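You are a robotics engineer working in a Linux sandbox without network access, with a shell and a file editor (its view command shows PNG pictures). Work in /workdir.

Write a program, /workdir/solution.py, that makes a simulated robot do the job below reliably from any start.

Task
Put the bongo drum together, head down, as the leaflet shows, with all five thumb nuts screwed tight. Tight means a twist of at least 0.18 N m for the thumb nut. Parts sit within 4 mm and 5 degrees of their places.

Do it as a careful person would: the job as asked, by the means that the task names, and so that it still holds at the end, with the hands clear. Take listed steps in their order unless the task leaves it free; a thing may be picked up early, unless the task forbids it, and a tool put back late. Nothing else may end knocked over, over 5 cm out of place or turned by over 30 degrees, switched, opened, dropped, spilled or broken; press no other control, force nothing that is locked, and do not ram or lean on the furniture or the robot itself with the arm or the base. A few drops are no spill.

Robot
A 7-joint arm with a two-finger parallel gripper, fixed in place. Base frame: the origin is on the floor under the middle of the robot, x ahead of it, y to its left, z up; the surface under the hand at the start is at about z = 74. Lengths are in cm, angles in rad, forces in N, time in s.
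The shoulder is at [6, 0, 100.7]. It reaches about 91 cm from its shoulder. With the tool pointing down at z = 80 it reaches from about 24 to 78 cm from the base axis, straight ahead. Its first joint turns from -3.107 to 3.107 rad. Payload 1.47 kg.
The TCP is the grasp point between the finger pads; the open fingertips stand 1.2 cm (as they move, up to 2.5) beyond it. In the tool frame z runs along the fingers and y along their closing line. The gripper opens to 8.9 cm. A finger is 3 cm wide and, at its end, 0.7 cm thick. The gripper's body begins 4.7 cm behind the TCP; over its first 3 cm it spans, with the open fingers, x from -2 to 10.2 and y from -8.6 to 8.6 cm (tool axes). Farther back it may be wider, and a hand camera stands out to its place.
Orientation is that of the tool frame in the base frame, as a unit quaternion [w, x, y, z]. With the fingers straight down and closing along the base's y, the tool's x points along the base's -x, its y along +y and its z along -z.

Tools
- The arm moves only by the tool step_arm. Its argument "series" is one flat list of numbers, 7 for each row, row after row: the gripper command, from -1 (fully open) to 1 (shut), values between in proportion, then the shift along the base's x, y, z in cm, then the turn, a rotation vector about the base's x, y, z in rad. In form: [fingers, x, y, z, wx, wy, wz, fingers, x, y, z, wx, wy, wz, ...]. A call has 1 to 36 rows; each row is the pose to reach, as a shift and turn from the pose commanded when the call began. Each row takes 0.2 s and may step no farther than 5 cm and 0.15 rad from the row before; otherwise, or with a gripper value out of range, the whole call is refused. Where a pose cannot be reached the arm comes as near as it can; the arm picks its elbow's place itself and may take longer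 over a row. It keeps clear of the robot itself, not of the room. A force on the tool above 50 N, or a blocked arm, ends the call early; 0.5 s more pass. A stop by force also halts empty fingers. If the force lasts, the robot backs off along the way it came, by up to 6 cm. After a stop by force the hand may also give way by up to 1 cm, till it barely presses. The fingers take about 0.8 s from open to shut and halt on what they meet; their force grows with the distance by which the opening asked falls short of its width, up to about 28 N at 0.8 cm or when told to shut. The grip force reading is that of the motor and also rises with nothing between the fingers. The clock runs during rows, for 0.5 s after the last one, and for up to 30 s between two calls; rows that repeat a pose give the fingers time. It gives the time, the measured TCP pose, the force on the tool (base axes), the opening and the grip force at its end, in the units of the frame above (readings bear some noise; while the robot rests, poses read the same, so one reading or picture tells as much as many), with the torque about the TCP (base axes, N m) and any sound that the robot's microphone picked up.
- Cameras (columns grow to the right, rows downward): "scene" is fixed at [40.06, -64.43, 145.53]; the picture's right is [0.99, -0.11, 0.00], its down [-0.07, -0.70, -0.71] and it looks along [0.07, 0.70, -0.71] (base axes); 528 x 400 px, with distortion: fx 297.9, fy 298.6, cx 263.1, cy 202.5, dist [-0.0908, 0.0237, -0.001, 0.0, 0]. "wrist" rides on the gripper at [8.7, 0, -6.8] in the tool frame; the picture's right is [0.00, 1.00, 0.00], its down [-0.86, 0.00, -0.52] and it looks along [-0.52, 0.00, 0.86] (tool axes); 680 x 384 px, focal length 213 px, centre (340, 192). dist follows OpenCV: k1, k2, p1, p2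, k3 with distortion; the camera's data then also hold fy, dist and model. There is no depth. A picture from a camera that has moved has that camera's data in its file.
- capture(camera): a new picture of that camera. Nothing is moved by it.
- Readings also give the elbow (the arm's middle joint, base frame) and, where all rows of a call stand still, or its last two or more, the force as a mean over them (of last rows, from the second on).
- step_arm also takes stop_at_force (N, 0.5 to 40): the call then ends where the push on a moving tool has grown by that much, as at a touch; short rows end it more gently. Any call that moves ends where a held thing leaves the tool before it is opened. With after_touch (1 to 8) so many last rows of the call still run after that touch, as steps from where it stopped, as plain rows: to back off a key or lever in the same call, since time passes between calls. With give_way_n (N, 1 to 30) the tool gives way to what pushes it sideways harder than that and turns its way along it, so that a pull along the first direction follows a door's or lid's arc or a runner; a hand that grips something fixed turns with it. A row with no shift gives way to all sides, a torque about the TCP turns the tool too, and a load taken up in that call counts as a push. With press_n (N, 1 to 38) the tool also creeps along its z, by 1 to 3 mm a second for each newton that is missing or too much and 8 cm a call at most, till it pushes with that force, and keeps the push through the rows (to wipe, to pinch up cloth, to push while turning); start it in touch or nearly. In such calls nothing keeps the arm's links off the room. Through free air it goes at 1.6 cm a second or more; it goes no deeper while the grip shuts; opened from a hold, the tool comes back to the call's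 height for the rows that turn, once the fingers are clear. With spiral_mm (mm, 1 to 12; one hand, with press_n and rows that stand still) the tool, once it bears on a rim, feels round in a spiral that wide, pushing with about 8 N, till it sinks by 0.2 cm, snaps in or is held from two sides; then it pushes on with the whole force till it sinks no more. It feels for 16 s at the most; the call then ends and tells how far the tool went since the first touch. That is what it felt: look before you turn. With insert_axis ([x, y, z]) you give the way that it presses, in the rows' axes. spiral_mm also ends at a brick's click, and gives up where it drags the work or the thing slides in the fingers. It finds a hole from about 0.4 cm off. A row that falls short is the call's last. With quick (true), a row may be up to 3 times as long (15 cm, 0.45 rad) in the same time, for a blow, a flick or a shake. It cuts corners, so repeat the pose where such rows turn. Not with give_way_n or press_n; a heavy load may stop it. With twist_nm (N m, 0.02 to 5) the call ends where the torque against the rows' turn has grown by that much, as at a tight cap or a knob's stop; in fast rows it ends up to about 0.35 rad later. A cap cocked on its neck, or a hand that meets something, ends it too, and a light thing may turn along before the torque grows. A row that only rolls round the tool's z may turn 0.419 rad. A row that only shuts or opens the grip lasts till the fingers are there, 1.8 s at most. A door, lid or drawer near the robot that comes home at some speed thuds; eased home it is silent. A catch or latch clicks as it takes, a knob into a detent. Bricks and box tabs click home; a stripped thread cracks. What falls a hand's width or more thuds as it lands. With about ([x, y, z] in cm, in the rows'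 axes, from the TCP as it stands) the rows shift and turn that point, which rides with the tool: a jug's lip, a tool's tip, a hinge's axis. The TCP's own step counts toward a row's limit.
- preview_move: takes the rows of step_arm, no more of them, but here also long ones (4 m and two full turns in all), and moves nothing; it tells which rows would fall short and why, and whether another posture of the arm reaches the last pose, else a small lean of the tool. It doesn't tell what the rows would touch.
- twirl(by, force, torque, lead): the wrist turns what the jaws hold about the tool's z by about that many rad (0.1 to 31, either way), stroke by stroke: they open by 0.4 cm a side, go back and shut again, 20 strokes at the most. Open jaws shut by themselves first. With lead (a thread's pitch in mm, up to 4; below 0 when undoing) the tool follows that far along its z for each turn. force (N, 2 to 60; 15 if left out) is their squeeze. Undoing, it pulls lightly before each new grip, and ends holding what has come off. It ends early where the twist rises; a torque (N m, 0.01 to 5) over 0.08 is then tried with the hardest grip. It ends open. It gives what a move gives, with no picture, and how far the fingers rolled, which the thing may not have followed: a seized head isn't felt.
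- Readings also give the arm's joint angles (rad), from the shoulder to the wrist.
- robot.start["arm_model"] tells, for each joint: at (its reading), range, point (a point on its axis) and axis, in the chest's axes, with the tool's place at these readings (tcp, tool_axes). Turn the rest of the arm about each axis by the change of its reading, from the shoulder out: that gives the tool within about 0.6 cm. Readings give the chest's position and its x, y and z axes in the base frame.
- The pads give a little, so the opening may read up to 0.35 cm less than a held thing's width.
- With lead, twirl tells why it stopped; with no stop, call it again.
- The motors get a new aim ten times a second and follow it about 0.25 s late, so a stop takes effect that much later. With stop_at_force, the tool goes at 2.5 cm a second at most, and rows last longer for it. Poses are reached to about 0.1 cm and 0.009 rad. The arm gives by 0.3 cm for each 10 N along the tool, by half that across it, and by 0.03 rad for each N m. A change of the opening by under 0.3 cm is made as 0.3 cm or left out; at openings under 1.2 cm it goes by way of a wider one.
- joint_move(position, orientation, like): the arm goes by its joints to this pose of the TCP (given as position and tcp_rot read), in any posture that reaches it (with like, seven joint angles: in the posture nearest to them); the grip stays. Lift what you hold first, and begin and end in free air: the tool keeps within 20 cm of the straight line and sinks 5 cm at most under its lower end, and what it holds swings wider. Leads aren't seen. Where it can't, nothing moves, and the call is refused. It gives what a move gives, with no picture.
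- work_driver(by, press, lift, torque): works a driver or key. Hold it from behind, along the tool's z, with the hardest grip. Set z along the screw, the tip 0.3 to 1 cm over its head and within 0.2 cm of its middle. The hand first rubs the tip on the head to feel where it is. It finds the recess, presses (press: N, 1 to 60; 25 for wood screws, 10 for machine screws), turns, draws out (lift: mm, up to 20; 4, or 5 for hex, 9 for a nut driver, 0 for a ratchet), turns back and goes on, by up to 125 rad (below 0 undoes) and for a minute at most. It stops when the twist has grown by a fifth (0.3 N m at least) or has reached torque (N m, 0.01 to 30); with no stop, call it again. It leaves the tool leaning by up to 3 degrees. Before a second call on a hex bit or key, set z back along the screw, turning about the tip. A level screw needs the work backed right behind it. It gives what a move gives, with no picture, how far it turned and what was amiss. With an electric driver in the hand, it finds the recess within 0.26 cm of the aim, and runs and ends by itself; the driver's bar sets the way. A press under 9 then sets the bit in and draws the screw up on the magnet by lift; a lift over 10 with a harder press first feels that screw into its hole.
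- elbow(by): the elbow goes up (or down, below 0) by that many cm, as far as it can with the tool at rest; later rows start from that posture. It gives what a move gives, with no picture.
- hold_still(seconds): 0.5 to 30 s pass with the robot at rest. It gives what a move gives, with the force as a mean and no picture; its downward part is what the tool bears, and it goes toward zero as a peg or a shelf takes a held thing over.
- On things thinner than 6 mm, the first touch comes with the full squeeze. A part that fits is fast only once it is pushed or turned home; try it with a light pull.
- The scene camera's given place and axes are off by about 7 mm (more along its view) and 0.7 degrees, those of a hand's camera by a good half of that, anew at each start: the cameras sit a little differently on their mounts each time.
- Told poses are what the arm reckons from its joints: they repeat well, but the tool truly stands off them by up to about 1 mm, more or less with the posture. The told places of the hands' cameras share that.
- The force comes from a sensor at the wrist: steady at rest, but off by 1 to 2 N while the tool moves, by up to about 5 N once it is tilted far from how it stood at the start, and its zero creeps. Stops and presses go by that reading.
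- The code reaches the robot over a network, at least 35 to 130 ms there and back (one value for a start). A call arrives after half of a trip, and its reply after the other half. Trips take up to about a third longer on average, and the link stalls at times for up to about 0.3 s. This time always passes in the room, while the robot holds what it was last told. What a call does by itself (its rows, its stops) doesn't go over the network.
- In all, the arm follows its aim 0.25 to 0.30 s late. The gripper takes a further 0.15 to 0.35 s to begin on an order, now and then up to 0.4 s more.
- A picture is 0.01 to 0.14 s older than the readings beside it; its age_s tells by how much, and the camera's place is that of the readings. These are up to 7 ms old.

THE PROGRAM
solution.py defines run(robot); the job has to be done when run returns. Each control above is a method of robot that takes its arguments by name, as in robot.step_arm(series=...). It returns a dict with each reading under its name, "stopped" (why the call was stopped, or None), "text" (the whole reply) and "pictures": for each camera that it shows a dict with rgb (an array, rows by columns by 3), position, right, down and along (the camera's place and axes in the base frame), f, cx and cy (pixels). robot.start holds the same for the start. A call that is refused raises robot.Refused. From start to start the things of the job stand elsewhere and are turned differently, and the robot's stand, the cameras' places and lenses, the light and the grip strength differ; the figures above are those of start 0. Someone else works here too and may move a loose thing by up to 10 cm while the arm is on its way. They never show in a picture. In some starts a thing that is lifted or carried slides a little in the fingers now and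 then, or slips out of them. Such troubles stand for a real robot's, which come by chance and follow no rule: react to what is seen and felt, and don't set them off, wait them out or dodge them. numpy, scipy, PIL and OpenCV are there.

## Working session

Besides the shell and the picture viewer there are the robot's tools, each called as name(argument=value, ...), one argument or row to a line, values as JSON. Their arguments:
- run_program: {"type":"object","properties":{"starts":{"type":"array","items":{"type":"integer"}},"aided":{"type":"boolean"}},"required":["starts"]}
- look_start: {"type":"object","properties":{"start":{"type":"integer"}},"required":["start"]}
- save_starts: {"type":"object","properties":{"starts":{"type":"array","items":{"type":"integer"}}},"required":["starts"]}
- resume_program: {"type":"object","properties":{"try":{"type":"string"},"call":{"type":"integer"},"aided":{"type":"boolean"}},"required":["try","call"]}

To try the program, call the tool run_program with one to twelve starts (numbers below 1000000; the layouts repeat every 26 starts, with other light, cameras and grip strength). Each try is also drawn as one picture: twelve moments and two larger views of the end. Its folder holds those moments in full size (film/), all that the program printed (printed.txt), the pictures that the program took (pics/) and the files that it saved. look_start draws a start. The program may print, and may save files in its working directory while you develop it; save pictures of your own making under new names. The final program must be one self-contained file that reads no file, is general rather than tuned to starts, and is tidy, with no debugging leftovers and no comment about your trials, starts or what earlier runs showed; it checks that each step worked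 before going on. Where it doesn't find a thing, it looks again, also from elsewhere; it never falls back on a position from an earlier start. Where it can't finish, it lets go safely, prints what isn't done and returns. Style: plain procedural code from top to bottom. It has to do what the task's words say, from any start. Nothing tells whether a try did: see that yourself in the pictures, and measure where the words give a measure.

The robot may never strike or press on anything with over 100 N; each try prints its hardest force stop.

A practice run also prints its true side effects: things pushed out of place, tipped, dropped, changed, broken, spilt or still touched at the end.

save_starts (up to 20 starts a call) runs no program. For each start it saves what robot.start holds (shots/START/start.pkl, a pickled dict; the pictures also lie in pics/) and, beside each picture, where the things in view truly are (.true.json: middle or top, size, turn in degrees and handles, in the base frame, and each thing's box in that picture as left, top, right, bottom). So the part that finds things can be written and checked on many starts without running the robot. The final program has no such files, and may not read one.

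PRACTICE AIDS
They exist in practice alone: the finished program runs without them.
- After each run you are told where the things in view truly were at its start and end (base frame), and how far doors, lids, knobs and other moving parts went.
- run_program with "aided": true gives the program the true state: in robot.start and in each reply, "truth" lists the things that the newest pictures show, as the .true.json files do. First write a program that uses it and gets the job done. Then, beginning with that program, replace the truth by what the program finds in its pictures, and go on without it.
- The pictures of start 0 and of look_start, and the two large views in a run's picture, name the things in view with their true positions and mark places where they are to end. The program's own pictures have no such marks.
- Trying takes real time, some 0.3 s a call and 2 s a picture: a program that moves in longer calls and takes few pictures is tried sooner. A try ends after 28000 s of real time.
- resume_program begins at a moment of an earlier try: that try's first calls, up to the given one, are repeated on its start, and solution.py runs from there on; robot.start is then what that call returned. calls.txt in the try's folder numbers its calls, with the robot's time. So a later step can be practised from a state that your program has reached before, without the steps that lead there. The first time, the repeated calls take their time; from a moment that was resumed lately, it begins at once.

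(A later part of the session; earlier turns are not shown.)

View /workdir/pics/a.png

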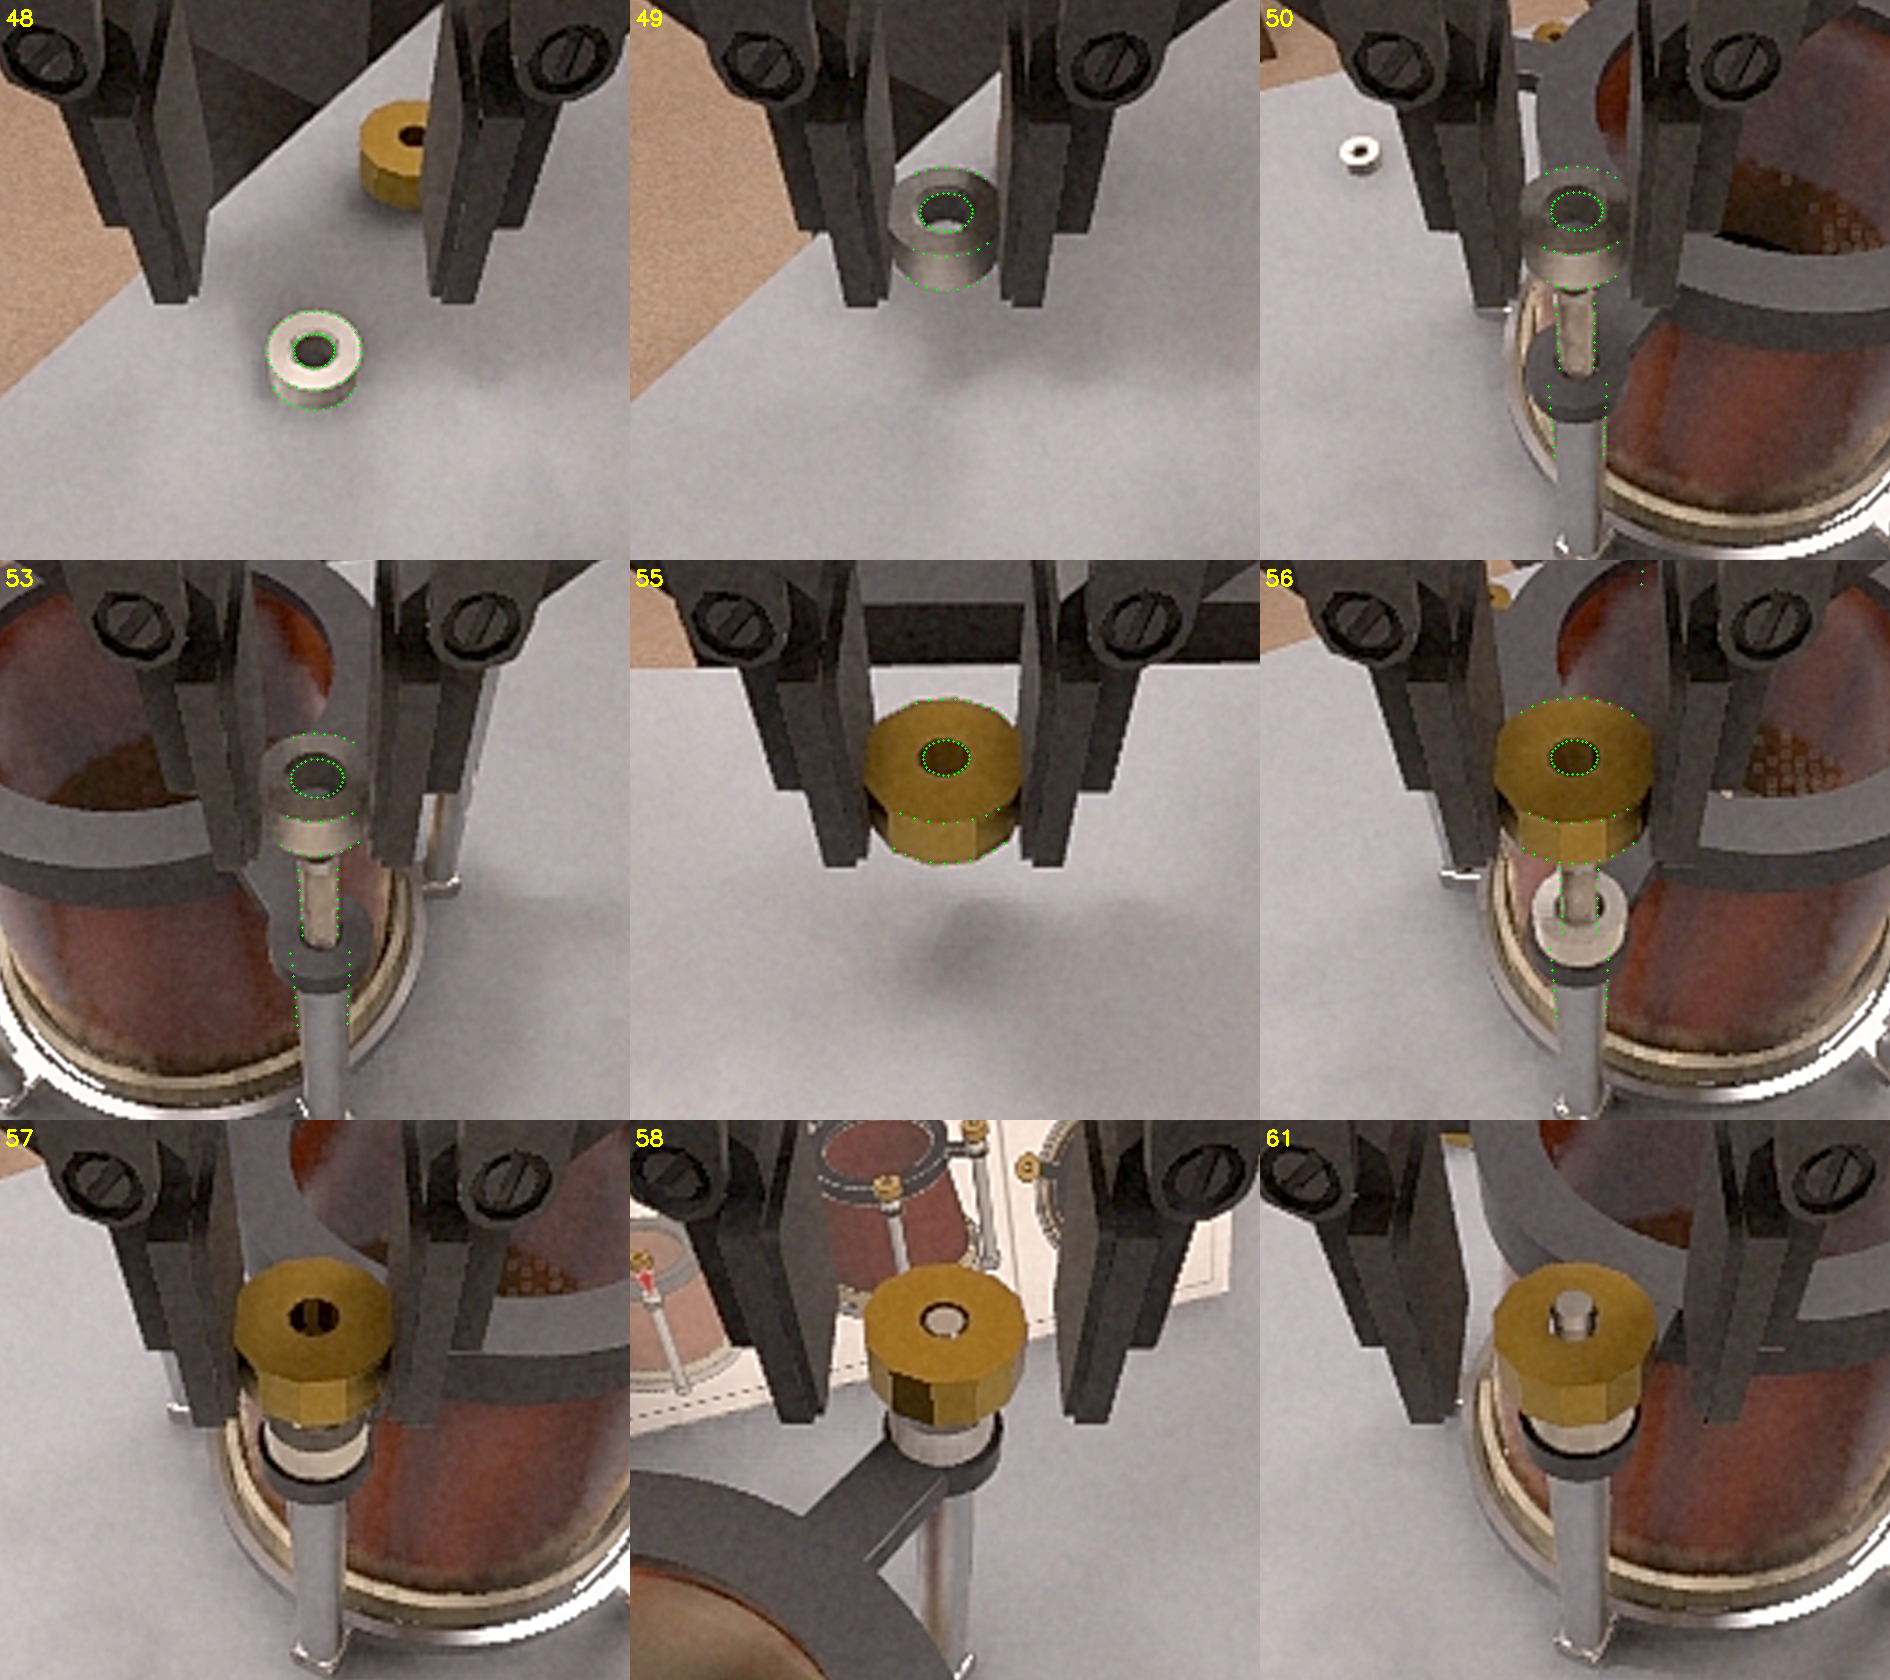

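```bash
cd /workdir && ls -la . src dev runs && cat mk.sh && cat src/10_top.py src/20_arm.py
```

```text
.:
total 96
drwxr-xr-x  8 agent agent  4096 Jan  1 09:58 .
drwxr-xr-x 22 root  root   4096 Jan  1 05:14 ..
drwxr-xr-x  2 agent agent  4096 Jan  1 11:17 dev
-rwxr-xr-x  1 agent agent   275 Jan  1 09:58 mk.sh
-rw-r--r--  1 agent agent   460 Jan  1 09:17 mont.py
drwxr-xr-x  2 agent agent  4096 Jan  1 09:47 pics
drwxr-xr-x 21 agent agent  4096 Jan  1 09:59 runs
drwxr-xr-x 28 agent agent  4096 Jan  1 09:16 shots
-rw-r--r--  1 agent agent 45137 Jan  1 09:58 solution.py
drwxr-xr-x  2 agent agent  4096 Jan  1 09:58 src
drwxr-xr-x  3 agent agent  4096 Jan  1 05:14 start0
-rw-r--r--  1 agent agent   892 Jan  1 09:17 survey.py

dev:
total 660
drwxr-xr-x 2 agent agent   4096 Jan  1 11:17 .
drwxr-xr-x 8 agent agent   4096 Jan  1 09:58 ..
-rw-r--r-- 1 agent agent    957 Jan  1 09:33 C.pkl
-rw-r--r-- 1 agent agent 533665 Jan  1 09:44 D.pkl
-rw-r--r-- 1 agent agent  19997 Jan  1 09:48 OUT.pkl
-rw-r--r-- 1 agent agent   3356 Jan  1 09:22 base.py
-rw-r--r-- 1 agent agent    184 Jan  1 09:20 c6.npy
-rw-r--r-- 1 agent agent   1846 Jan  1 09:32 cal.py
-rw-r--r-- 1 agent agent    962 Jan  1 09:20 cal6.py
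-rw-r--r-- 1 agent agent   1016 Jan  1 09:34 close.py
-rw-r--r-- 1 agent agent   1901 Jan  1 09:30 gather.py
-rw-r--r-- 1 agent agent    775 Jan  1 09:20 geo.py
-rw-r--r-- 1 agent agent   1060 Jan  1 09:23 hand.py
-rw-r--r-- 1 agent agent   3577 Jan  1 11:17 hook.py
-rw-r--r-- 1 agent agent   1621 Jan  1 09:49 lay.py
-rw-r--r-- 1 agent agent   1528 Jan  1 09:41 lib.py
-rw-r--r-- 1 agent agent    753 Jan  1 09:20 meas.py
-rw-r--r-- 1 agent agent   1515 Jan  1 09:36 meas2.py
-rw-r--r-- 1 agent agent    916 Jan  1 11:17 pics.py
-rw-r--r-- 1 agent agent   2602 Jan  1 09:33 rz.py
-rw-r--r-- 1 agent agent    737 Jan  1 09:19 show.py
-rw-r--r-- 1 agent agent    815 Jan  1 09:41 t1.py
-rw-r--r-- 1 agent agent    489 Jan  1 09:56 t10.py
-rw-r--r-- 1 agent agent   1151 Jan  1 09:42 t2.py
-rw-r--r-- 1 agent agent    991 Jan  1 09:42 t3.py
-rw-r--r-- 1 agent agent   1361 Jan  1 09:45 t4.py
-rw-r--r-- 1 agent agent    243 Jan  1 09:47 t5.py
-rw-r--r-- 1 agent agent   1312 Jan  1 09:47 t6.py
-rw-r--r-- 1 agent agent   2787 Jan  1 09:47 t7.py
-rw-r--r-- 1 agent agent   1039 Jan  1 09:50 t8.py
-rw-r--r-- 1 agent agent   2022 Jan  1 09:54 t9.py

runs:
total 84
drwxr-xr-x 21 agent agent 4096 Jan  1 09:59 .
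drwxr-xr-x  8 agent agent 4096 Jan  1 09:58 ..
drwxr-xr-x  3 agent agent 4096 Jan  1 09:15 002_start1
drwxr-xr-x  4 agent agent 4096 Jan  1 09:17 004_start21
drwxr-xr-x  4 agent agent 4096 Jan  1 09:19 005_start6
drwxr-xr-x  4 agent agent 4096 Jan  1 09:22 006_start10
drwxr-xr-x  4 agent agent 4096 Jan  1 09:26 007_start0
drwxr-xr-x  4 agent agent 4096 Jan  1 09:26 007_start1
drwxr-xr-x  4 agent agent 4096 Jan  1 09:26 007_start2
drwxr-xr-x  4 agent agent 4096 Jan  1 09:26 007_start3
drwxr-xr-x  4 agent agent 4096 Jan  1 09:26 007_start4
drwxr-xr-x  4 agent agent 4096 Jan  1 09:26 007_start5
drwxr-xr-x  4 agent agent 4096 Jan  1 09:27 008_start24
drwxr-xr-x  4 agent agent 4096 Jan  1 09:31 009_start13
drwxr-xr-x  4 agent agent 4096 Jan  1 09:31 009_start19
drwxr-xr-x  4 agent agent 4096 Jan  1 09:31 009_start24
drwxr-xr-x  4 agent agent 4096 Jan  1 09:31 009_start5
drwxr-xr-x  4 agent agent 4096 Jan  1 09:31 009_start7
drwxr-xr-x  4 agent agent 4096 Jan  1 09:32 009_start8
drwxr-xr-x  4 agent agent 4096 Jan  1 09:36 010_start4
drwxr-xr-x  4 agent agent 4096 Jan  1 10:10 011_start5

src:
total 64
drwxr-xr-x 2 agent agent  4096 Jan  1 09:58 .
drwxr-xr-x 8 agent agent  4096 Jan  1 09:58 ..
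-rw-r--r-- 1 agent agent  4762 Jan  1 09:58 10_top.py
-rw-r--r-- 1 agent agent  5540 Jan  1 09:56 20_arm.py
-rw-r--r-- 1 agent agent  3733 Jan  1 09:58 30_shapes.py
-rw-r--r-- 1 agent agent 10999 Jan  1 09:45 40_vision.py
-rw-r--r-- 1 agent agent  4867 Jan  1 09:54 50_plan.py
-rw-r--r-- 1 agent agent  5094 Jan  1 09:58 60_find.py
-rw-r--r-- 1 agent agent  6681 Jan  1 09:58 70_work.py
#!/bin/bash
# mk.sh -> dev build; mk.sh final -> final build; mk.sh extra.py -> dev build with a _main
cd /workdir
if [ "$1" = final ]; then cat src/*.py > solution.py; else cat src/*.py dev/hook.py $1 > solution.py; fi
python -m py_compile solution.py && rm -rf __pycache__
"""Puts the bongo drum together, head down: head, shell, bottom ring, spacers, thumb nuts.

Lengths are in cm, angles in rad. A pose is a 4 x 4 matrix in the base frame. A part's own
frame has its origin in the middle of its underside, with z up and x towards a lug or an eye.
"""
from types import SimpleNamespace

import cv2
import numpy as np
from scipy.optimize import least_squares
from scipy.spatial import ConvexHull
from scipy.spatial.transform import Rotation

# The robot
SHOULDER = np.array([6.0, 0.0, 100.7])
MAST = np.array([-13.0, 13.0])
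FULL_OPENING = 8.9
WRIST_ROLL = 2.7                 # how far the last joint is used, either way
FINGER = ((0.8, 0.5, 0), (1.35, 3.5, 0.5), (2.4, 4.8, 3.5), (3.7, 9.0, 4.8))   # thickness, back, front
HAND_BODY = (((-2.0, 2.8), (-5, 5), (-9, -4.7)), ((-3.6, 3.6), (-5, 5), (-15, -9)),
             ((-5.3, -3.6), (-1.5, 1.5), (-11.6, -8.3)))
CAMERA_BODY = (((7.4, 10.3), (-1.2, 1.2), (-9.7, -6.7)),
               ((3.6, 5.8), (-0.5, 0.5), (-12.5, -10)), ((5.8, 7.4), (-0.5, 0.5), (-11, -8.8)))
WRIST_BODY = (((-5, 5), (-5, 5), (-27, -15)),)

# The parts
LUG_CIRCLE = 10.4
PITCH_ANGLE = 2 * np.pi / 5
CIRCLES = {"hoop": (0.9, (7.18, 8.7, 9.4)), "head": (1.9, (8.5,)), "shell": (12.5, (5.45, 6.27)),
           "ring": (1.8, (5.45, 7.2)), "spacer": (0.9, (0.5, 1.0)), "nut": (1.5, (0.42, 1.38))}
SMALL = ("spacer", "nut")
COUNT = {"hoop": 1, "head": 1, "shell": 1, "ring": 1, "spacer": 5, "nut": 5}
STUD_TIP = 16.8
SEAT = {"head": 0.6, "shell": 0.95, "ring": 12.45, "spacer": 14.25, "nut": 15.15}   # over the bench
# Where a part is taken: radius, height of the fingertips, thickness, slope of the wall, opening before
GRIPS = {"hoop": (LUG_CIRCLE, 11.2, 1.4, 0, 3.6), "head": (8.17, 0.7, 0.7, 0, 3.0),
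         "shell": (6.1, 9.7, 0.85, 0.1, 3.4), "ring": (6.35, 0.2, 1.7, 0, 4.0),
         "spacer": (0, 0.1, 2.0, 0, 3.8), "nut": (0, 0.25, 2.7, 0, 4.4)}
LEANS = {"hoop": (0,), "head": (0.14,)}
# Where a part's colour is taken (radius, height, radius on the bench), and what tint() may give
TINTS = {"hoop": ((5.5, 0, 12.5), (-0.3, 0.25), (-0.12, 0.12), (-0.1, 0.1)),
         "head": ((5.0, 0.2, 11), (0.0, 0.7), (-0.08, 0.25), (0.09, 0.45)),
         "shell": ((5.85, 12.5, 10.5), (-1.5, 0.4), (0.2, 1.2), (0.0, 0.7)),
         "ring": ((6.3, 1.8, 9.5), (-1.6, -0.12), (-0.1, 0.18), (-0.1, 0.13)),
         "spacer": ((0.75, 0.9, 1.9), (0.15, 1.2), (-0.14, 0.14), (-0.06, 0.16)),
         "nut": ((0.9, 1.5, 2.5), (-1.0, 1.2), (-0.15, 0.6), (0.25, 2.0))}
LEAST_VOTE = {"hoop": 0.33, "head": 0.45, "shell": 0.4, "ring": 0.33, "spacer": 0.7, "nut": 0.55}
SURE = {"hoop": 0.4, "head": 0.55, "shell": 0.5, "ring": 0.35, "spacer": 0.55, "nut": 0.5}
LYING = (2, 2, 0, 0, 0, 0.2)     # the play, for fit(), of a part that lies on the bench

# The camera
EDGE_NOISE = 4.0                 # grey levels per pixel
SIGHT = 55.0                     # how far off a part can be made out

# The room
BENCH = 74.0
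CRUISE = 104.0                   # the TCP's height for moves by the joints
OVER = 96.0                      # the TCP's height for straight moves across the drum
STUD_REACH = 68.2                # how far from the shoulder the upright hand can work on a stud

job = SimpleNamespace()


class Trouble(Exception):
    """A step has not worked."""


# ---------------------------------------------------------------- poses

def pose(position=(0, 0, 0), turn=(0, 0, 0)):
    matrix = np.eye(4)
    matrix[:3, :3] = cv2.Rodrigues(np.array(turn, float))[0]
    matrix[:3, 3] = position
    return matrix


def spun(angle):
    return pose(turn=(0, 0, angle))


def shifted(matrix, x=0.0, y=0.0, z=0.0):
    return pose((x, y, z)) @ matrix


def placed(matrix, points):
    return np.asarray(points) @ matrix[:3, :3].T + matrix[:3, 3]


def turn_between(start, end):
    return Rotation.from_matrix(end[:3, :3] @ start[:3, :3].T).as_rotvec()


def wrap(angle):
    return (angle + np.pi) % (2 * np.pi) - np.pi


def heading(angle):
    return np.array([np.cos(angle), np.sin(angle), 0.0])


def bearing_of(point):
    return np.arctan2(point[1] - SHOULDER[1], point[0] - SHOULDER[0])


def range_of(point):
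    return np.hypot(point[1] - SHOULDER[1], point[0] - SHOULDER[0])


def hand_down(position, facing, lean=0.0):
    """Fingers down, camera looking towards `facing`; a lean above 0 lifts the camera."""
    return pose(position, (0, 0, facing)) @ pose(turn=(0, np.pi + lean, 0))


def facing_of(tool):
    return np.arctan2(-tool[0, 1], tool[1, 1])




def roll_of(tool):
    """About where the last joint stands at this pose."""
    return wrap(bearing_of(tool[:3, 3]) - facing_of(tool) - np.pi)


def polar(distance, bearing, z):
    return SHOULDER * (1, 1, 0) + distance * heading(bearing) + (0, 0, z)
# ---------------------------------------------------------------- the arm

def arm_at(angles):
    """The tool's pose, and a point and the direction of each joint's axis."""
    model = job.robot.start["arm_model"]
    frame, points, axes = pose((0, 0, SHOULDER[2])), [], []
    for angle, at, point, axis in zip(angles, model["at"], model["point"], model["axis"]):
        points.append(placed(frame, point))
        axes.append(frame[:3, :3] @ axis)
        joint = pose(turn=np.multiply(axis, angle - at))
        joint[:3, 3] = point - joint[:3, :3] @ point
        frame = frame @ joint
    tool = pose(model["tcp"])
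    tool[:3, :3] = np.transpose(model["tool_axes"])
    return frame @ tool, np.array(points), np.array(axes)


def solve_arm(tool, swing):
    """Joint angles for a pose, with the elbow `swing` cm to the right of the arm's plane."""
    bearing = bearing_of(tool[:3, 3])
    right = heading(bearing - np.pi / 2)
    twist = np.clip(swing / 10, -1, 1)
    angles = np.array([bearing - twist, 0.3, twist, 1.7, 0, 1.3, roll_of(tool)])
    low, high = np.transpose(job.robot.start["arm_model"]["range"]) + [[0.1], [-0.1]]
    low[3], low[6], high[6] = 0.62, -WRIST_ROLL, WRIST_ROLL
    for _ in range(30):
        now, points, axes = arm_at(angles)
        miss = np.r_[tool[:3, 3] - now[:3, 3], 30 * turn_between(now, tool)]
        elbow = np.cross(axes, points[3] - points) @ right * (np.arange(7) < 3)
        slopes = np.vstack([np.cross(axes, now[:3, 3] - points).T, 30 * axes.T,
                            0.1 * elbow, 0.1 * np.eye(7)[2], 0.3 * np.eye(7)])
        wanted = np.r_[miss, 0.1 * (swing - (points[3] - SHOULDER) @ right),
                       0.1 * (twist - angles[2]), np.zeros(7)]
        step = np.linalg.lstsq(slopes, wanted, rcond=None)[0]
        angles = np.clip(angles + step / max(1, np.abs(step).max() / 0.4), low, high)
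        if np.linalg.norm(miss) < 0.1 and np.abs(step).max() < 0.02:
            return angles
    return None


def posture(tool):
    """Elbow-up joint angles that reach a pose and keep the forearm off the mast, or None."""
    for swing in (0, 4, -4, 8, -8, 12, -12, 16, -16, 20, -20):
        angles = solve_arm(tool, swing)
        if angles is None and swing == 0:
            return None
        if angles is None:
            continue
        points = arm_at(angles)[1]
        forearm = np.linspace(points[3], points[4], 5)[:, :2]
        if np.all(np.linalg.norm(forearm - MAST, axis=1) > (16.5, 16.5, 14.5, 11.5, 10.5)):
            return angles
    return None


def note(reply):
    """Keeps the newest readings."""
    w, x, y, z = reply["tcp_rot"]
    job.tool = pose(reply["position"], Rotation.from_quat([x, y, z, w]).as_rotvec())
    job.width = reply["gripper_width"]
    job.force = np.array(reply["wrist_force"])
    job.reply = reply
    return reply


def run_rows(rows, **options):
    """Runs rows of (shift, turn) with the present grip."""
    series = [float(value) for row in rows for value in (job.grip, *row)]
    return note(job.robot.step_arm(series=series, **options))


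def way_to(goal, about, count):
    """Poses along which the point `about` of the tool goes straight, and the wrist doesn't wind up."""
    swing = bearing_of(goal[:3, 3]) - bearing_of(job.tool[:3, 3]) - roll_of(goal) + roll_of(job.tool)
    if np.linalg.norm(turn_between(job.tool, goal)) < 0.4:
        swing = 0.0
    tilt = turn_between(job.tool, spun(-swing) @ goal)
    start, end = placed(job.tool, about), placed(goal, about)
    poses = []
    for share in np.arange(1, count + 1) / count:
        tool = spun(share * swing) @ pose(turn=share * tilt) @ job.tool
        tool[:3, 3] = start + share * (end - start) - tool[:3, :3] @ about
        poses.append(tool)
    return poses


def move(goal, pace=4.0, about=(0, 0, 0), **options):
    """Goes straight to a pose, at most `pace` cm a row, and comes to rest there."""
    poses = [job.tool] + way_to(goal, about, 12)
    stride = max(max(np.linalg.norm(b[:3, 3] - a[:3, 3]) / pace, np.linalg.norm(turn_between(a, b)) / 0.13)
                 for a, b in zip(poses, poses[1:]))
    poses = way_to(goal, about, int(12 * stride) + 1) + [goal]
    for first in range(0, len(poses), 20):
        reply = run_rows([np.r_[tool[:3, 3] - job.tool[:3, 3], turn_between(job.tool, tool)]
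                          for tool in poses[first:first + 20]], **options)
        if reply["stopped"]:
            break
    return reply


def travel(goal, **options):
    """Moves through free air, and checks that the tool got there in the planned posture."""
    reply = move(goal, **options)
    if reply["stopped"] and np.linalg.norm(job.force) > 8:
        raise Trouble("the hand met something")
    angles = posture(goal)
    if angles is not None and goal[2, 3] >= OVER - 2 and np.abs(angles - reply["joint angles"]).max() > 0.35:
        swing_to(goal)
    if np.linalg.norm(goal[:3, 3] - job.tool[:3, 3]) > 1.0:
        raise Trouble("the hand didn't get to its place")


def set_fingers(opening):
    job.grip = 1 - 2 * opening / FULL_OPENING
    return run_rows([np.zeros(6)])


def swing_to(tool):
    """Goes by the joints, through free air, into the posture planned for a pose."""
    angles = posture(tool)
    if angles is None:
        raise Trouble("a pose is out of reach")
    x, y, z, w = Rotation.from_matrix(tool[:3, :3]).as_quat().tolist()
    return note(job.robot.joint_move(position=tool[:3, 3].tolist(), orientation=[w, x, y, z],
                                     like=angles.tolist()))
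```

```bash
cd /workdir && cat src/30_shapes.py src/40_vision.py
```

```text
# ---------------------------------------------------------------- shapes

def rim(radius, z, side=0, at=(0, 0), arc=np.pi, middle=0.0):
    """Points of a level circular edge: place, direction, side it is seen from, bulge."""
    count = int(6 + arc * (6 + 3 * radius))
    angles = middle + arc * (2 * np.arange(count) + 1 - count) / count
    out = np.c_[np.cos(angles), np.sin(angles), np.zeros(count)]
    seen_from = side * out if side else np.tile((0, 0, 1), (count, 1))
    return np.c_[radius * out + (*at, z), np.cross((0, 0, 1), out), seen_from, np.zeros(count)]


def line(start, end, seen_from=(0, 0, 1), bulge=0.0, count=8):
    """Points of a straight edge; with a bulge, one outline of a rod round that line."""
    way = np.subtract(end, start) / np.linalg.norm(np.subtract(end, start))
    return np.c_[np.linspace(start, end, count), np.tile((*way, *seen_from, bulge), (count, 1))]


def fivefold(*edges):
    edges = np.vstack(edges)
    return np.vstack([np.c_[placed(spun(k * PITCH_ANGLE), edges[:, :9].reshape(-1, 3)).reshape(-1, 9),
                            edges[:, 9]] for k in range(5)])


def rod(radius, low, high):
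    return np.vstack([line((LUG_CIRCLE, 0, low), (LUG_CIRCLE, 0, high), bulge=bulge)
                      for bulge in (radius, -radius)])


NEAR, FAR = 1, -1
LUG = (LUG_CIRCLE, 0)
STUDS = fivefold(rod(0.39, 13.8, 16.3))
POSTS_OUTLINE = fivefold(rod(0.7, 9.0, 13.0))
EDGES = {
    "lugs": STUDS,
    "hoop": np.vstack([rim(7.2, 0.6), rim(9.41, 1.32), STUDS, POSTS_OUTLINE]),
    "head": np.vstack([rim(8.52, 1.9), rim(8.48, 0.05, NEAR), rim(7.82, 0.37, FAR)]),
    "shell": np.vstack([rim(6.3, 12.5), rim(5.47, 12.5), rim(7.71, 0.1, NEAR)]),
    "ring": np.vstack([rim(5.5, 1.8), fivefold(
        rim(7.2, 1.8, arc=0.48, middle=np.pi / 5), rim(1.2, 1.8, at=LUG, arc=2.2),
        rim(0.47, 1.8, at=LUG), line((7.4, 0.78, 1.8), (9.2, 0.78, 1.8), count=4),
        line((7.4, -0.78, 1.8), (9.2, -0.78, 1.8), count=4))]),
    "spacer": np.vstack([rim(1.01, 0.9), rim(1.0, 0, NEAR), rim(0.44, 0.85)]),
    "nut": np.vstack([rim(1.365, 1.5), rim(1.35, 0.4, NEAR), rim(0.38, 1.5)]),
}
LUGS = [LUG_CIRCLE * heading(k * PITCH_ANGLE)[:2] for k in range(5)]
# What the hand must keep off, as upright tubes: x, y, inner radius, outer radius, top
POSTS = [(*lug, 0, radius, top) for lug in LUGS for radius, top in ((1.1, 1.3), (0.7, 13.3), (0.4, STUD_TIP))]
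SOLIDS = {
    "lugs": POSTS,
    "hoop": POSTS + [(0, 0, 7.2, 9.4, 1.3)],
    "head": [(0, 0, 0, 8.5, 0.4), (0, 0, 7.8, 8.5, 1.9)],
    "shell": [(0, 0, 5.45, 6.4, 12.5), (0, 0, 5.8, 7.2, 9.5), (0, 0, 6.5, 7.9, 5.5)],
    "ring": [(0, 0, 5.5, 7.2, 1.8)] + [(*lug * out, 0, 1.2, 1.8) for lug in LUGS for out in (0.8, 1)],
    "spacer": [(0, 0, 0, 1.0, 0.9)],
    "nut": [(0, 0, 0, 1.4, 1.5)],
}
RADIUS = {"lugs": 11.3, "hoop": 11.3, "head": 8.5, "shell": 7.9, "ring": 11.6, "spacer": 1.0, "nut": 1.4}


def fingertip(opening):
    """How far the fingertips stand beyond the TCP."""
    return np.sqrt(5.5 ** 2 - (opening / 2 - 0.9) ** 2) - 3.0


def hand_blocks(opening):
    """The gripper as boxes in the tool frame: ((x, x), (y, y), (z, z))."""
    tip, blocks = fingertip(opening), list(HAND_BODY)
    for side in (-1, 1):
        for thickness, back, front in FINGER:
            across = side * opening / 2, side * (opening / 2 + thickness)
            blocks.append(((-1.5, 1.5), across, (tip - back, tip - front)))
    return blocks


def block_points(block, spacing):
    """A grid of points on a box's faces."""
    ticks = [np.linspace(a, b, int(abs(b - a) / spacing) + 2) for a, b in block]
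    grid = np.stack(np.meshgrid(*ticks), -1).reshape(-1, 3)
    return grid[np.any((grid == grid[0]) | (grid == grid[-1]), axis=1)]


# ---------------------------------------------------------------- seeing

def make_view(picture):
    axes = np.transpose([picture["right"], picture["down"], picture["along"]])
    rgb = cv2.GaussianBlur(picture["rgb"].astype(np.float32), (0, 0), 0.6)
    view = SimpleNamespace(
        told=pose(picture["position"], Rotation.from_matrix(axes).as_rotvec()), rgb=rgb,
        f=picture["f"], middle=np.array([picture["cx"], picture["cy"]]),
        slope_x=cv2.Scharr(rgb, -1, 1, 0) / 32, slope_y=cv2.Scharr(rgb, -1, 0, 1) / 32,
        open=np.zeros(rgb.shape[:2], np.float32))
    view.open[3:-3, 3:-3] = 1
    for block in hand_blocks(job.width):
        corners = placed(job.tool, block_points(block, 2.0))
        pixels, local = project(view, corners)
        if np.any(local[:, 2] > 1.5):
            hull = cv2.convexHull(pixels[local[:, 2] > 1.5].astype(np.int32))
            cv2.fillConvexPoly(view.open, hull, 0)
            cv2.polylines(view.open, [hull], True, 0, 5 if job.calibrated else 25)
    return view


def look():
    return make_view(job.robot.capture(camera="wrist")["pictures"]["wrist"])


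def camera_of(view):
    return view.told @ job.mount


def project(view, points):
    """Pixels of points, and the points in the camera's frame."""
    local = placed(np.linalg.inv(camera_of(view)), points)
    pixels = view.middle + view.f * local[..., :2] / np.maximum(local[..., 2:], 0.05)
    return np.where(local[..., 2:] > 1, pixels, -99), local


def sample(image, pixels, method=cv2.INTER_LINEAR):
    grid = np.atleast_2d(pixels).astype(np.float32).reshape(len(pixels), -1, 2)
    return cv2.remap(image, grid, None, method).reshape(pixels.shape[:-1] + image.shape[2:])


def outline(view, edges, where):
    """The edge points that a view shows: their places, pixels and normals in the picture."""
    points = placed(where, edges[:, :3])
    way, seen_from = edges[:, 3:6] @ where[:3, :3].T, edges[:, 6:9] @ where[:3, :3].T
    sight = camera_of(view)[:3, 3] - points
    sight /= np.linalg.norm(sight, axis=1, keepdims=True)
    aside = np.cross(way, sight)
    spread = np.linalg.norm(aside, axis=1) + 1e-9
    points = points + aside * (edges[:, 9] / spread)[:, None]
    pixels = project(view, points)[0]
    along = project(view, points + 0.01 * way)[0] - pixels
    normals = along[:, ::-1] * (1, -1) / (np.linalg.norm(along, axis=1, keepdims=True) + 1e-9)
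    shown = (np.sum(sight * seen_from, 1) > 0.15) & (spread > 0.3) & (sample(view.open, pixels) > 0.99)
    return points[shown], pixels[shown], normals[shown]


def edge_strength(view, pixels, normals):
    """The picture's slope across and along the expected edges."""
    x, y = (sample(slope, pixels, cv2.INTER_CUBIC) for slope in (view.slope_x, view.slope_y))
    nx, ny = normals[..., :1], normals[..., 1:]
    return np.linalg.norm(x * nx + y * ny, axis=-1), np.linalg.norm(x * ny - y * nx, axis=-1)


def edge_offsets(view, pixels, normals, reach):
    """How far along its normal each pixel's edge lies, and how much it is to be trusted."""
    steps = np.arange(-reach - 0.5, reach + 0.6, 0.5)
    across, along = edge_strength(view, pixels[:, None] + steps[:, None] * normals[:, None],
                                  normals[:, None])
    left, top, right = across[:, :-2], across[:, 1:-1], across[:, 2:]
    peaks = (top > left) & (top >= right) & (top > 1.5 * along[:, 1:-1])
    trust = peaks * top ** 2 / (top ** 2 + EDGE_NOISE ** 2)
    best = np.arange(len(pixels)), np.argmax(trust / (1 + (steps[1:-1] / reach) ** 2), axis=1)
    fraction = 0.25 * (left - right)[best] / np.minimum((left - 2 * top + right)[best], -1e-6)
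    return steps[1:-1][best[1]] + np.clip(fraction, -0.25, 0.25), trust[best]


def agreement(edges, where, views):
    """How well the views' edges agree with a pose (up to 1), and on how many points."""
    total, count = 0.0, 0
    for view in views:
        _, pixels, normals = outline(view, edges, where)
        if len(pixels):
            across, along = edge_strength(view, pixels, normals)
            total += np.sum((across ** 2 - along ** 2) / (across ** 2 + along ** 2 + EDGE_NOISE ** 2))
            count += len(pixels)
    return total / (count + 5), count


def fit(parts, views, play, pivot=None, calibrate=False, reaches=(4, 3, 2, 1.5, 1.5)):
    """Moves the parts' poses till their edges lie on those in the views.

    `play` says how far each may be off along and about the axes of `pivot`, or its own.
    With `calibrate`, the camera's place on its mount is fitted as well.
    """
    plays = np.r_[np.tile(play, len(parts)), np.repeat((1.0, 0.02), 3) * calibrate] + 1e-6
    moved = np.zeros(len(plays))
    for reach in reaches:
        normal, pull = np.diag(plays ** -2.0), -moved * plays ** -2.0
        frames = [part.pose if pivot is None else pivot for part in parts]
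        for index, (part, frame) in enumerate(zip(parts, frames)):
            columns = np.r_[6 * index:6 * index + 6, -6:0]
            for view in views:
                points, pixels, normals = outline(view, part.edges, part.pose)
                if len(points) < 5:
                    continue
                offsets, trust = edge_offsets(view, pixels, normals, reach)
                local = project(view, points)[1]
                seen = np.c_[normals * view.f, -np.sum(normals * (pixels - view.middle), 1)]
                seen /= local[:, 2:]
                own = seen @ camera_of(view)[:3, :3].T @ frame[:3, :3]
                lever = placed(np.linalg.inv(frame), points)
                slopes = np.c_[own, np.cross(lever, own), -seen, -np.cross(local, seen)]
                weights = trust / (1 + (offsets / (0.4 * reach)) ** 2)
                normal[np.ix_(columns, columns)] += slopes.T * weights @ slopes
                pull[columns] += slopes.T * weights @ offsets
        step = np.linalg.solve(normal, pull)
        moved += step
        for part, frame, change in zip(parts, frames, step.reshape(-1, 6)):
            part.pose = frame @ pose(change[:3], change[3:]) @ np.linalg.inv(frame) @ part.pose
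        job.mount = job.mount @ pose(step[-6:-3], step[-3:])


def circle_votes(view, kind, centre, half, cell, floor):
    """A map round `centre` of how well the view shows a part's top circles there, 0 if unseen."""
    height, radii = CIRCLES[kind]
    border = int(max(radii) / cell) + 2
    ticks = cell * np.arange(-int(half / cell) - border, int(half / cell) + border + 1)
    x, y = np.meshgrid(centre[0] + ticks, centre[1] + ticks)
    pixels, local = project(view, np.dstack([x, y, np.full_like(x, floor + height)]))
    flat = sample(view.rgb, pixels)
    shown = cv2.erode(sample(view.open, pixels), None) * (local[..., 2] < SIGHT)
    along_x, along_y = cv2.Scharr(flat, -1, 1, 0) / 32, cv2.Scharr(flat, -1, 0, 1) / 32
    xx, yy, xy = (np.sum(a * b, 2) for a, b in ((along_x, along_x), (along_y, along_y), (along_x, along_y)))
    scale = shown / (xx + yy + (EDGE_NOISE * cell * view.f / np.maximum(local[..., 2], 5)) ** 2)
    x, y = np.meshgrid(*[cell * np.arange(-border, border + 1)] * 2)
    rings = sum(np.exp(-0.5 * ((np.hypot(x, y) - radius) / (0.6 * cell)) ** 2) for radius in radii)
    rings, angles = rings / rings.sum(), 2 * np.arctan2(y, x)
    votes = (cv2.filter2D(scale * (xx - yy), -1, rings * np.cos(angles))
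             + cv2.filter2D(scale * 2 * xy, -1, rings * np.sin(angles)))
    share = cv2.filter2D(shown, -1, rings)
    return (votes / np.maximum(share, 0.7))[border:-border, border:-border]


def tint(view, kind, spot, floor):
    """Brightness, redness and yellowness of a part against the bench round it, as log ratios."""
    radius, height, around = TINTS[kind][0]
    colours = []
    for circle in (rim(radius, floor + height, at=spot), rim(around, floor, at=spot)):
        pixels = project(view, circle[:, :3])[0]
        pixels = pixels[sample(view.open, pixels) > 0.99]
        if len(pixels) < 4:
            return np.full(3, np.nan)
        colours.append(np.log(np.median(sample(view.rgb, pixels), 0) + 5))
    red, green, blue = colours[0] - colours[1]
    return np.array([green, red - green, green - blue])


def sightings(view, kind, centre, half, floor=BENCH):
    """The places within `half` of `centre` where a view shows a part of this kind."""
    cell = 0.125 if kind in SMALL else 0.25
    half = cell * int(half / cell)
    votes = circle_votes(view, kind, centre, half, cell, floor)
    found = []
    for row, column in np.argwhere((votes == cv2.dilate(votes, np.ones((15, 15)))) & (votes > LEAST_VOTE[kind])):
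        spot = centre[:2] + cell * np.array([column, row]) - half
        low, high = np.transpose(TINTS[kind][1:])
        colour = tint(view, kind, spot, floor)
        if np.all((colour > low) & (colour < high)):
            found.append(SimpleNamespace(view=view, spot=spot, vote=votes[row, column]))
    return found


def new_part(kind, where):
    return SimpleNamespace(kind=kind, pose=where, edges=EDGES[kind])


def spot_parts(kind, views):
    """The parts of a kind on which two views or more agree, the surest first."""
    seen = []
    for view in views:
        camera = camera_of(view)
        seen += sightings(view, kind, camera[:3, 3] + 20 * camera[:3, 2], 45)
    parts = []
    while seen:
        spots = np.array([one.spot for one in seen])
        together = np.linalg.norm(spots[:, None] - spots, axis=2) < (1.8 if kind in SMALL else 3.0)
        support = together @ np.array([one.vote ** 3 for one in seen])
        group = together[np.argmax(support)]
        if group.sum() > 1:
            parts.append(new_part(kind, pose((*spots[group].mean(0), BENCH))))
            parts[-1].seen = [one for one, inside in zip(seen, group) if inside]
            parts[-1].support = support.max()
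        seen = [one for one, inside in zip(seen, group) if not inside]
    return parts


def calibrate_roughly(parts):
    """Fits the camera's place on its mount so that the views agree on where the parts are."""
    marks = [(index, one.view, project(one.view, (*one.spot, BENCH + CIRCLES[part.kind][0]))[0])
             for index, part in enumerate(parts) for one in part.seen]
    tops = np.array([part.pose[:3, 3] + (0, 0, CIRCLES[part.kind][0]) for part in parts])

    def misses(values):
        job.mount = pose(values[:3], 0.02 * values[3:6])
        tops[:, :2] = values[6:].reshape(-1, 2)
        return np.concatenate([values[:6]] + [project(view, tops[index])[0] - pixel
                                              for index, view, pixel in marks])

    misses(least_squares(misses, np.r_[np.zeros(6), tops[:, :2].ravel()], loss="soft_l1", f_scale=0.5).x)
    for part, top in zip(parts, tops):
        part.pose[:2, 3] = top[:2]


def turn_to_lugs(part, views):
    """Finds which way the lugs of the hoop, or the eyes of the ring, point."""
    turns = [part.pose @ spun(angle) for angle in np.arange(0, PITCH_ANGLE, 0.015)]
    part.pose = max(turns, key=lambda where: agreement(part.edges, where, views)[0])
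```

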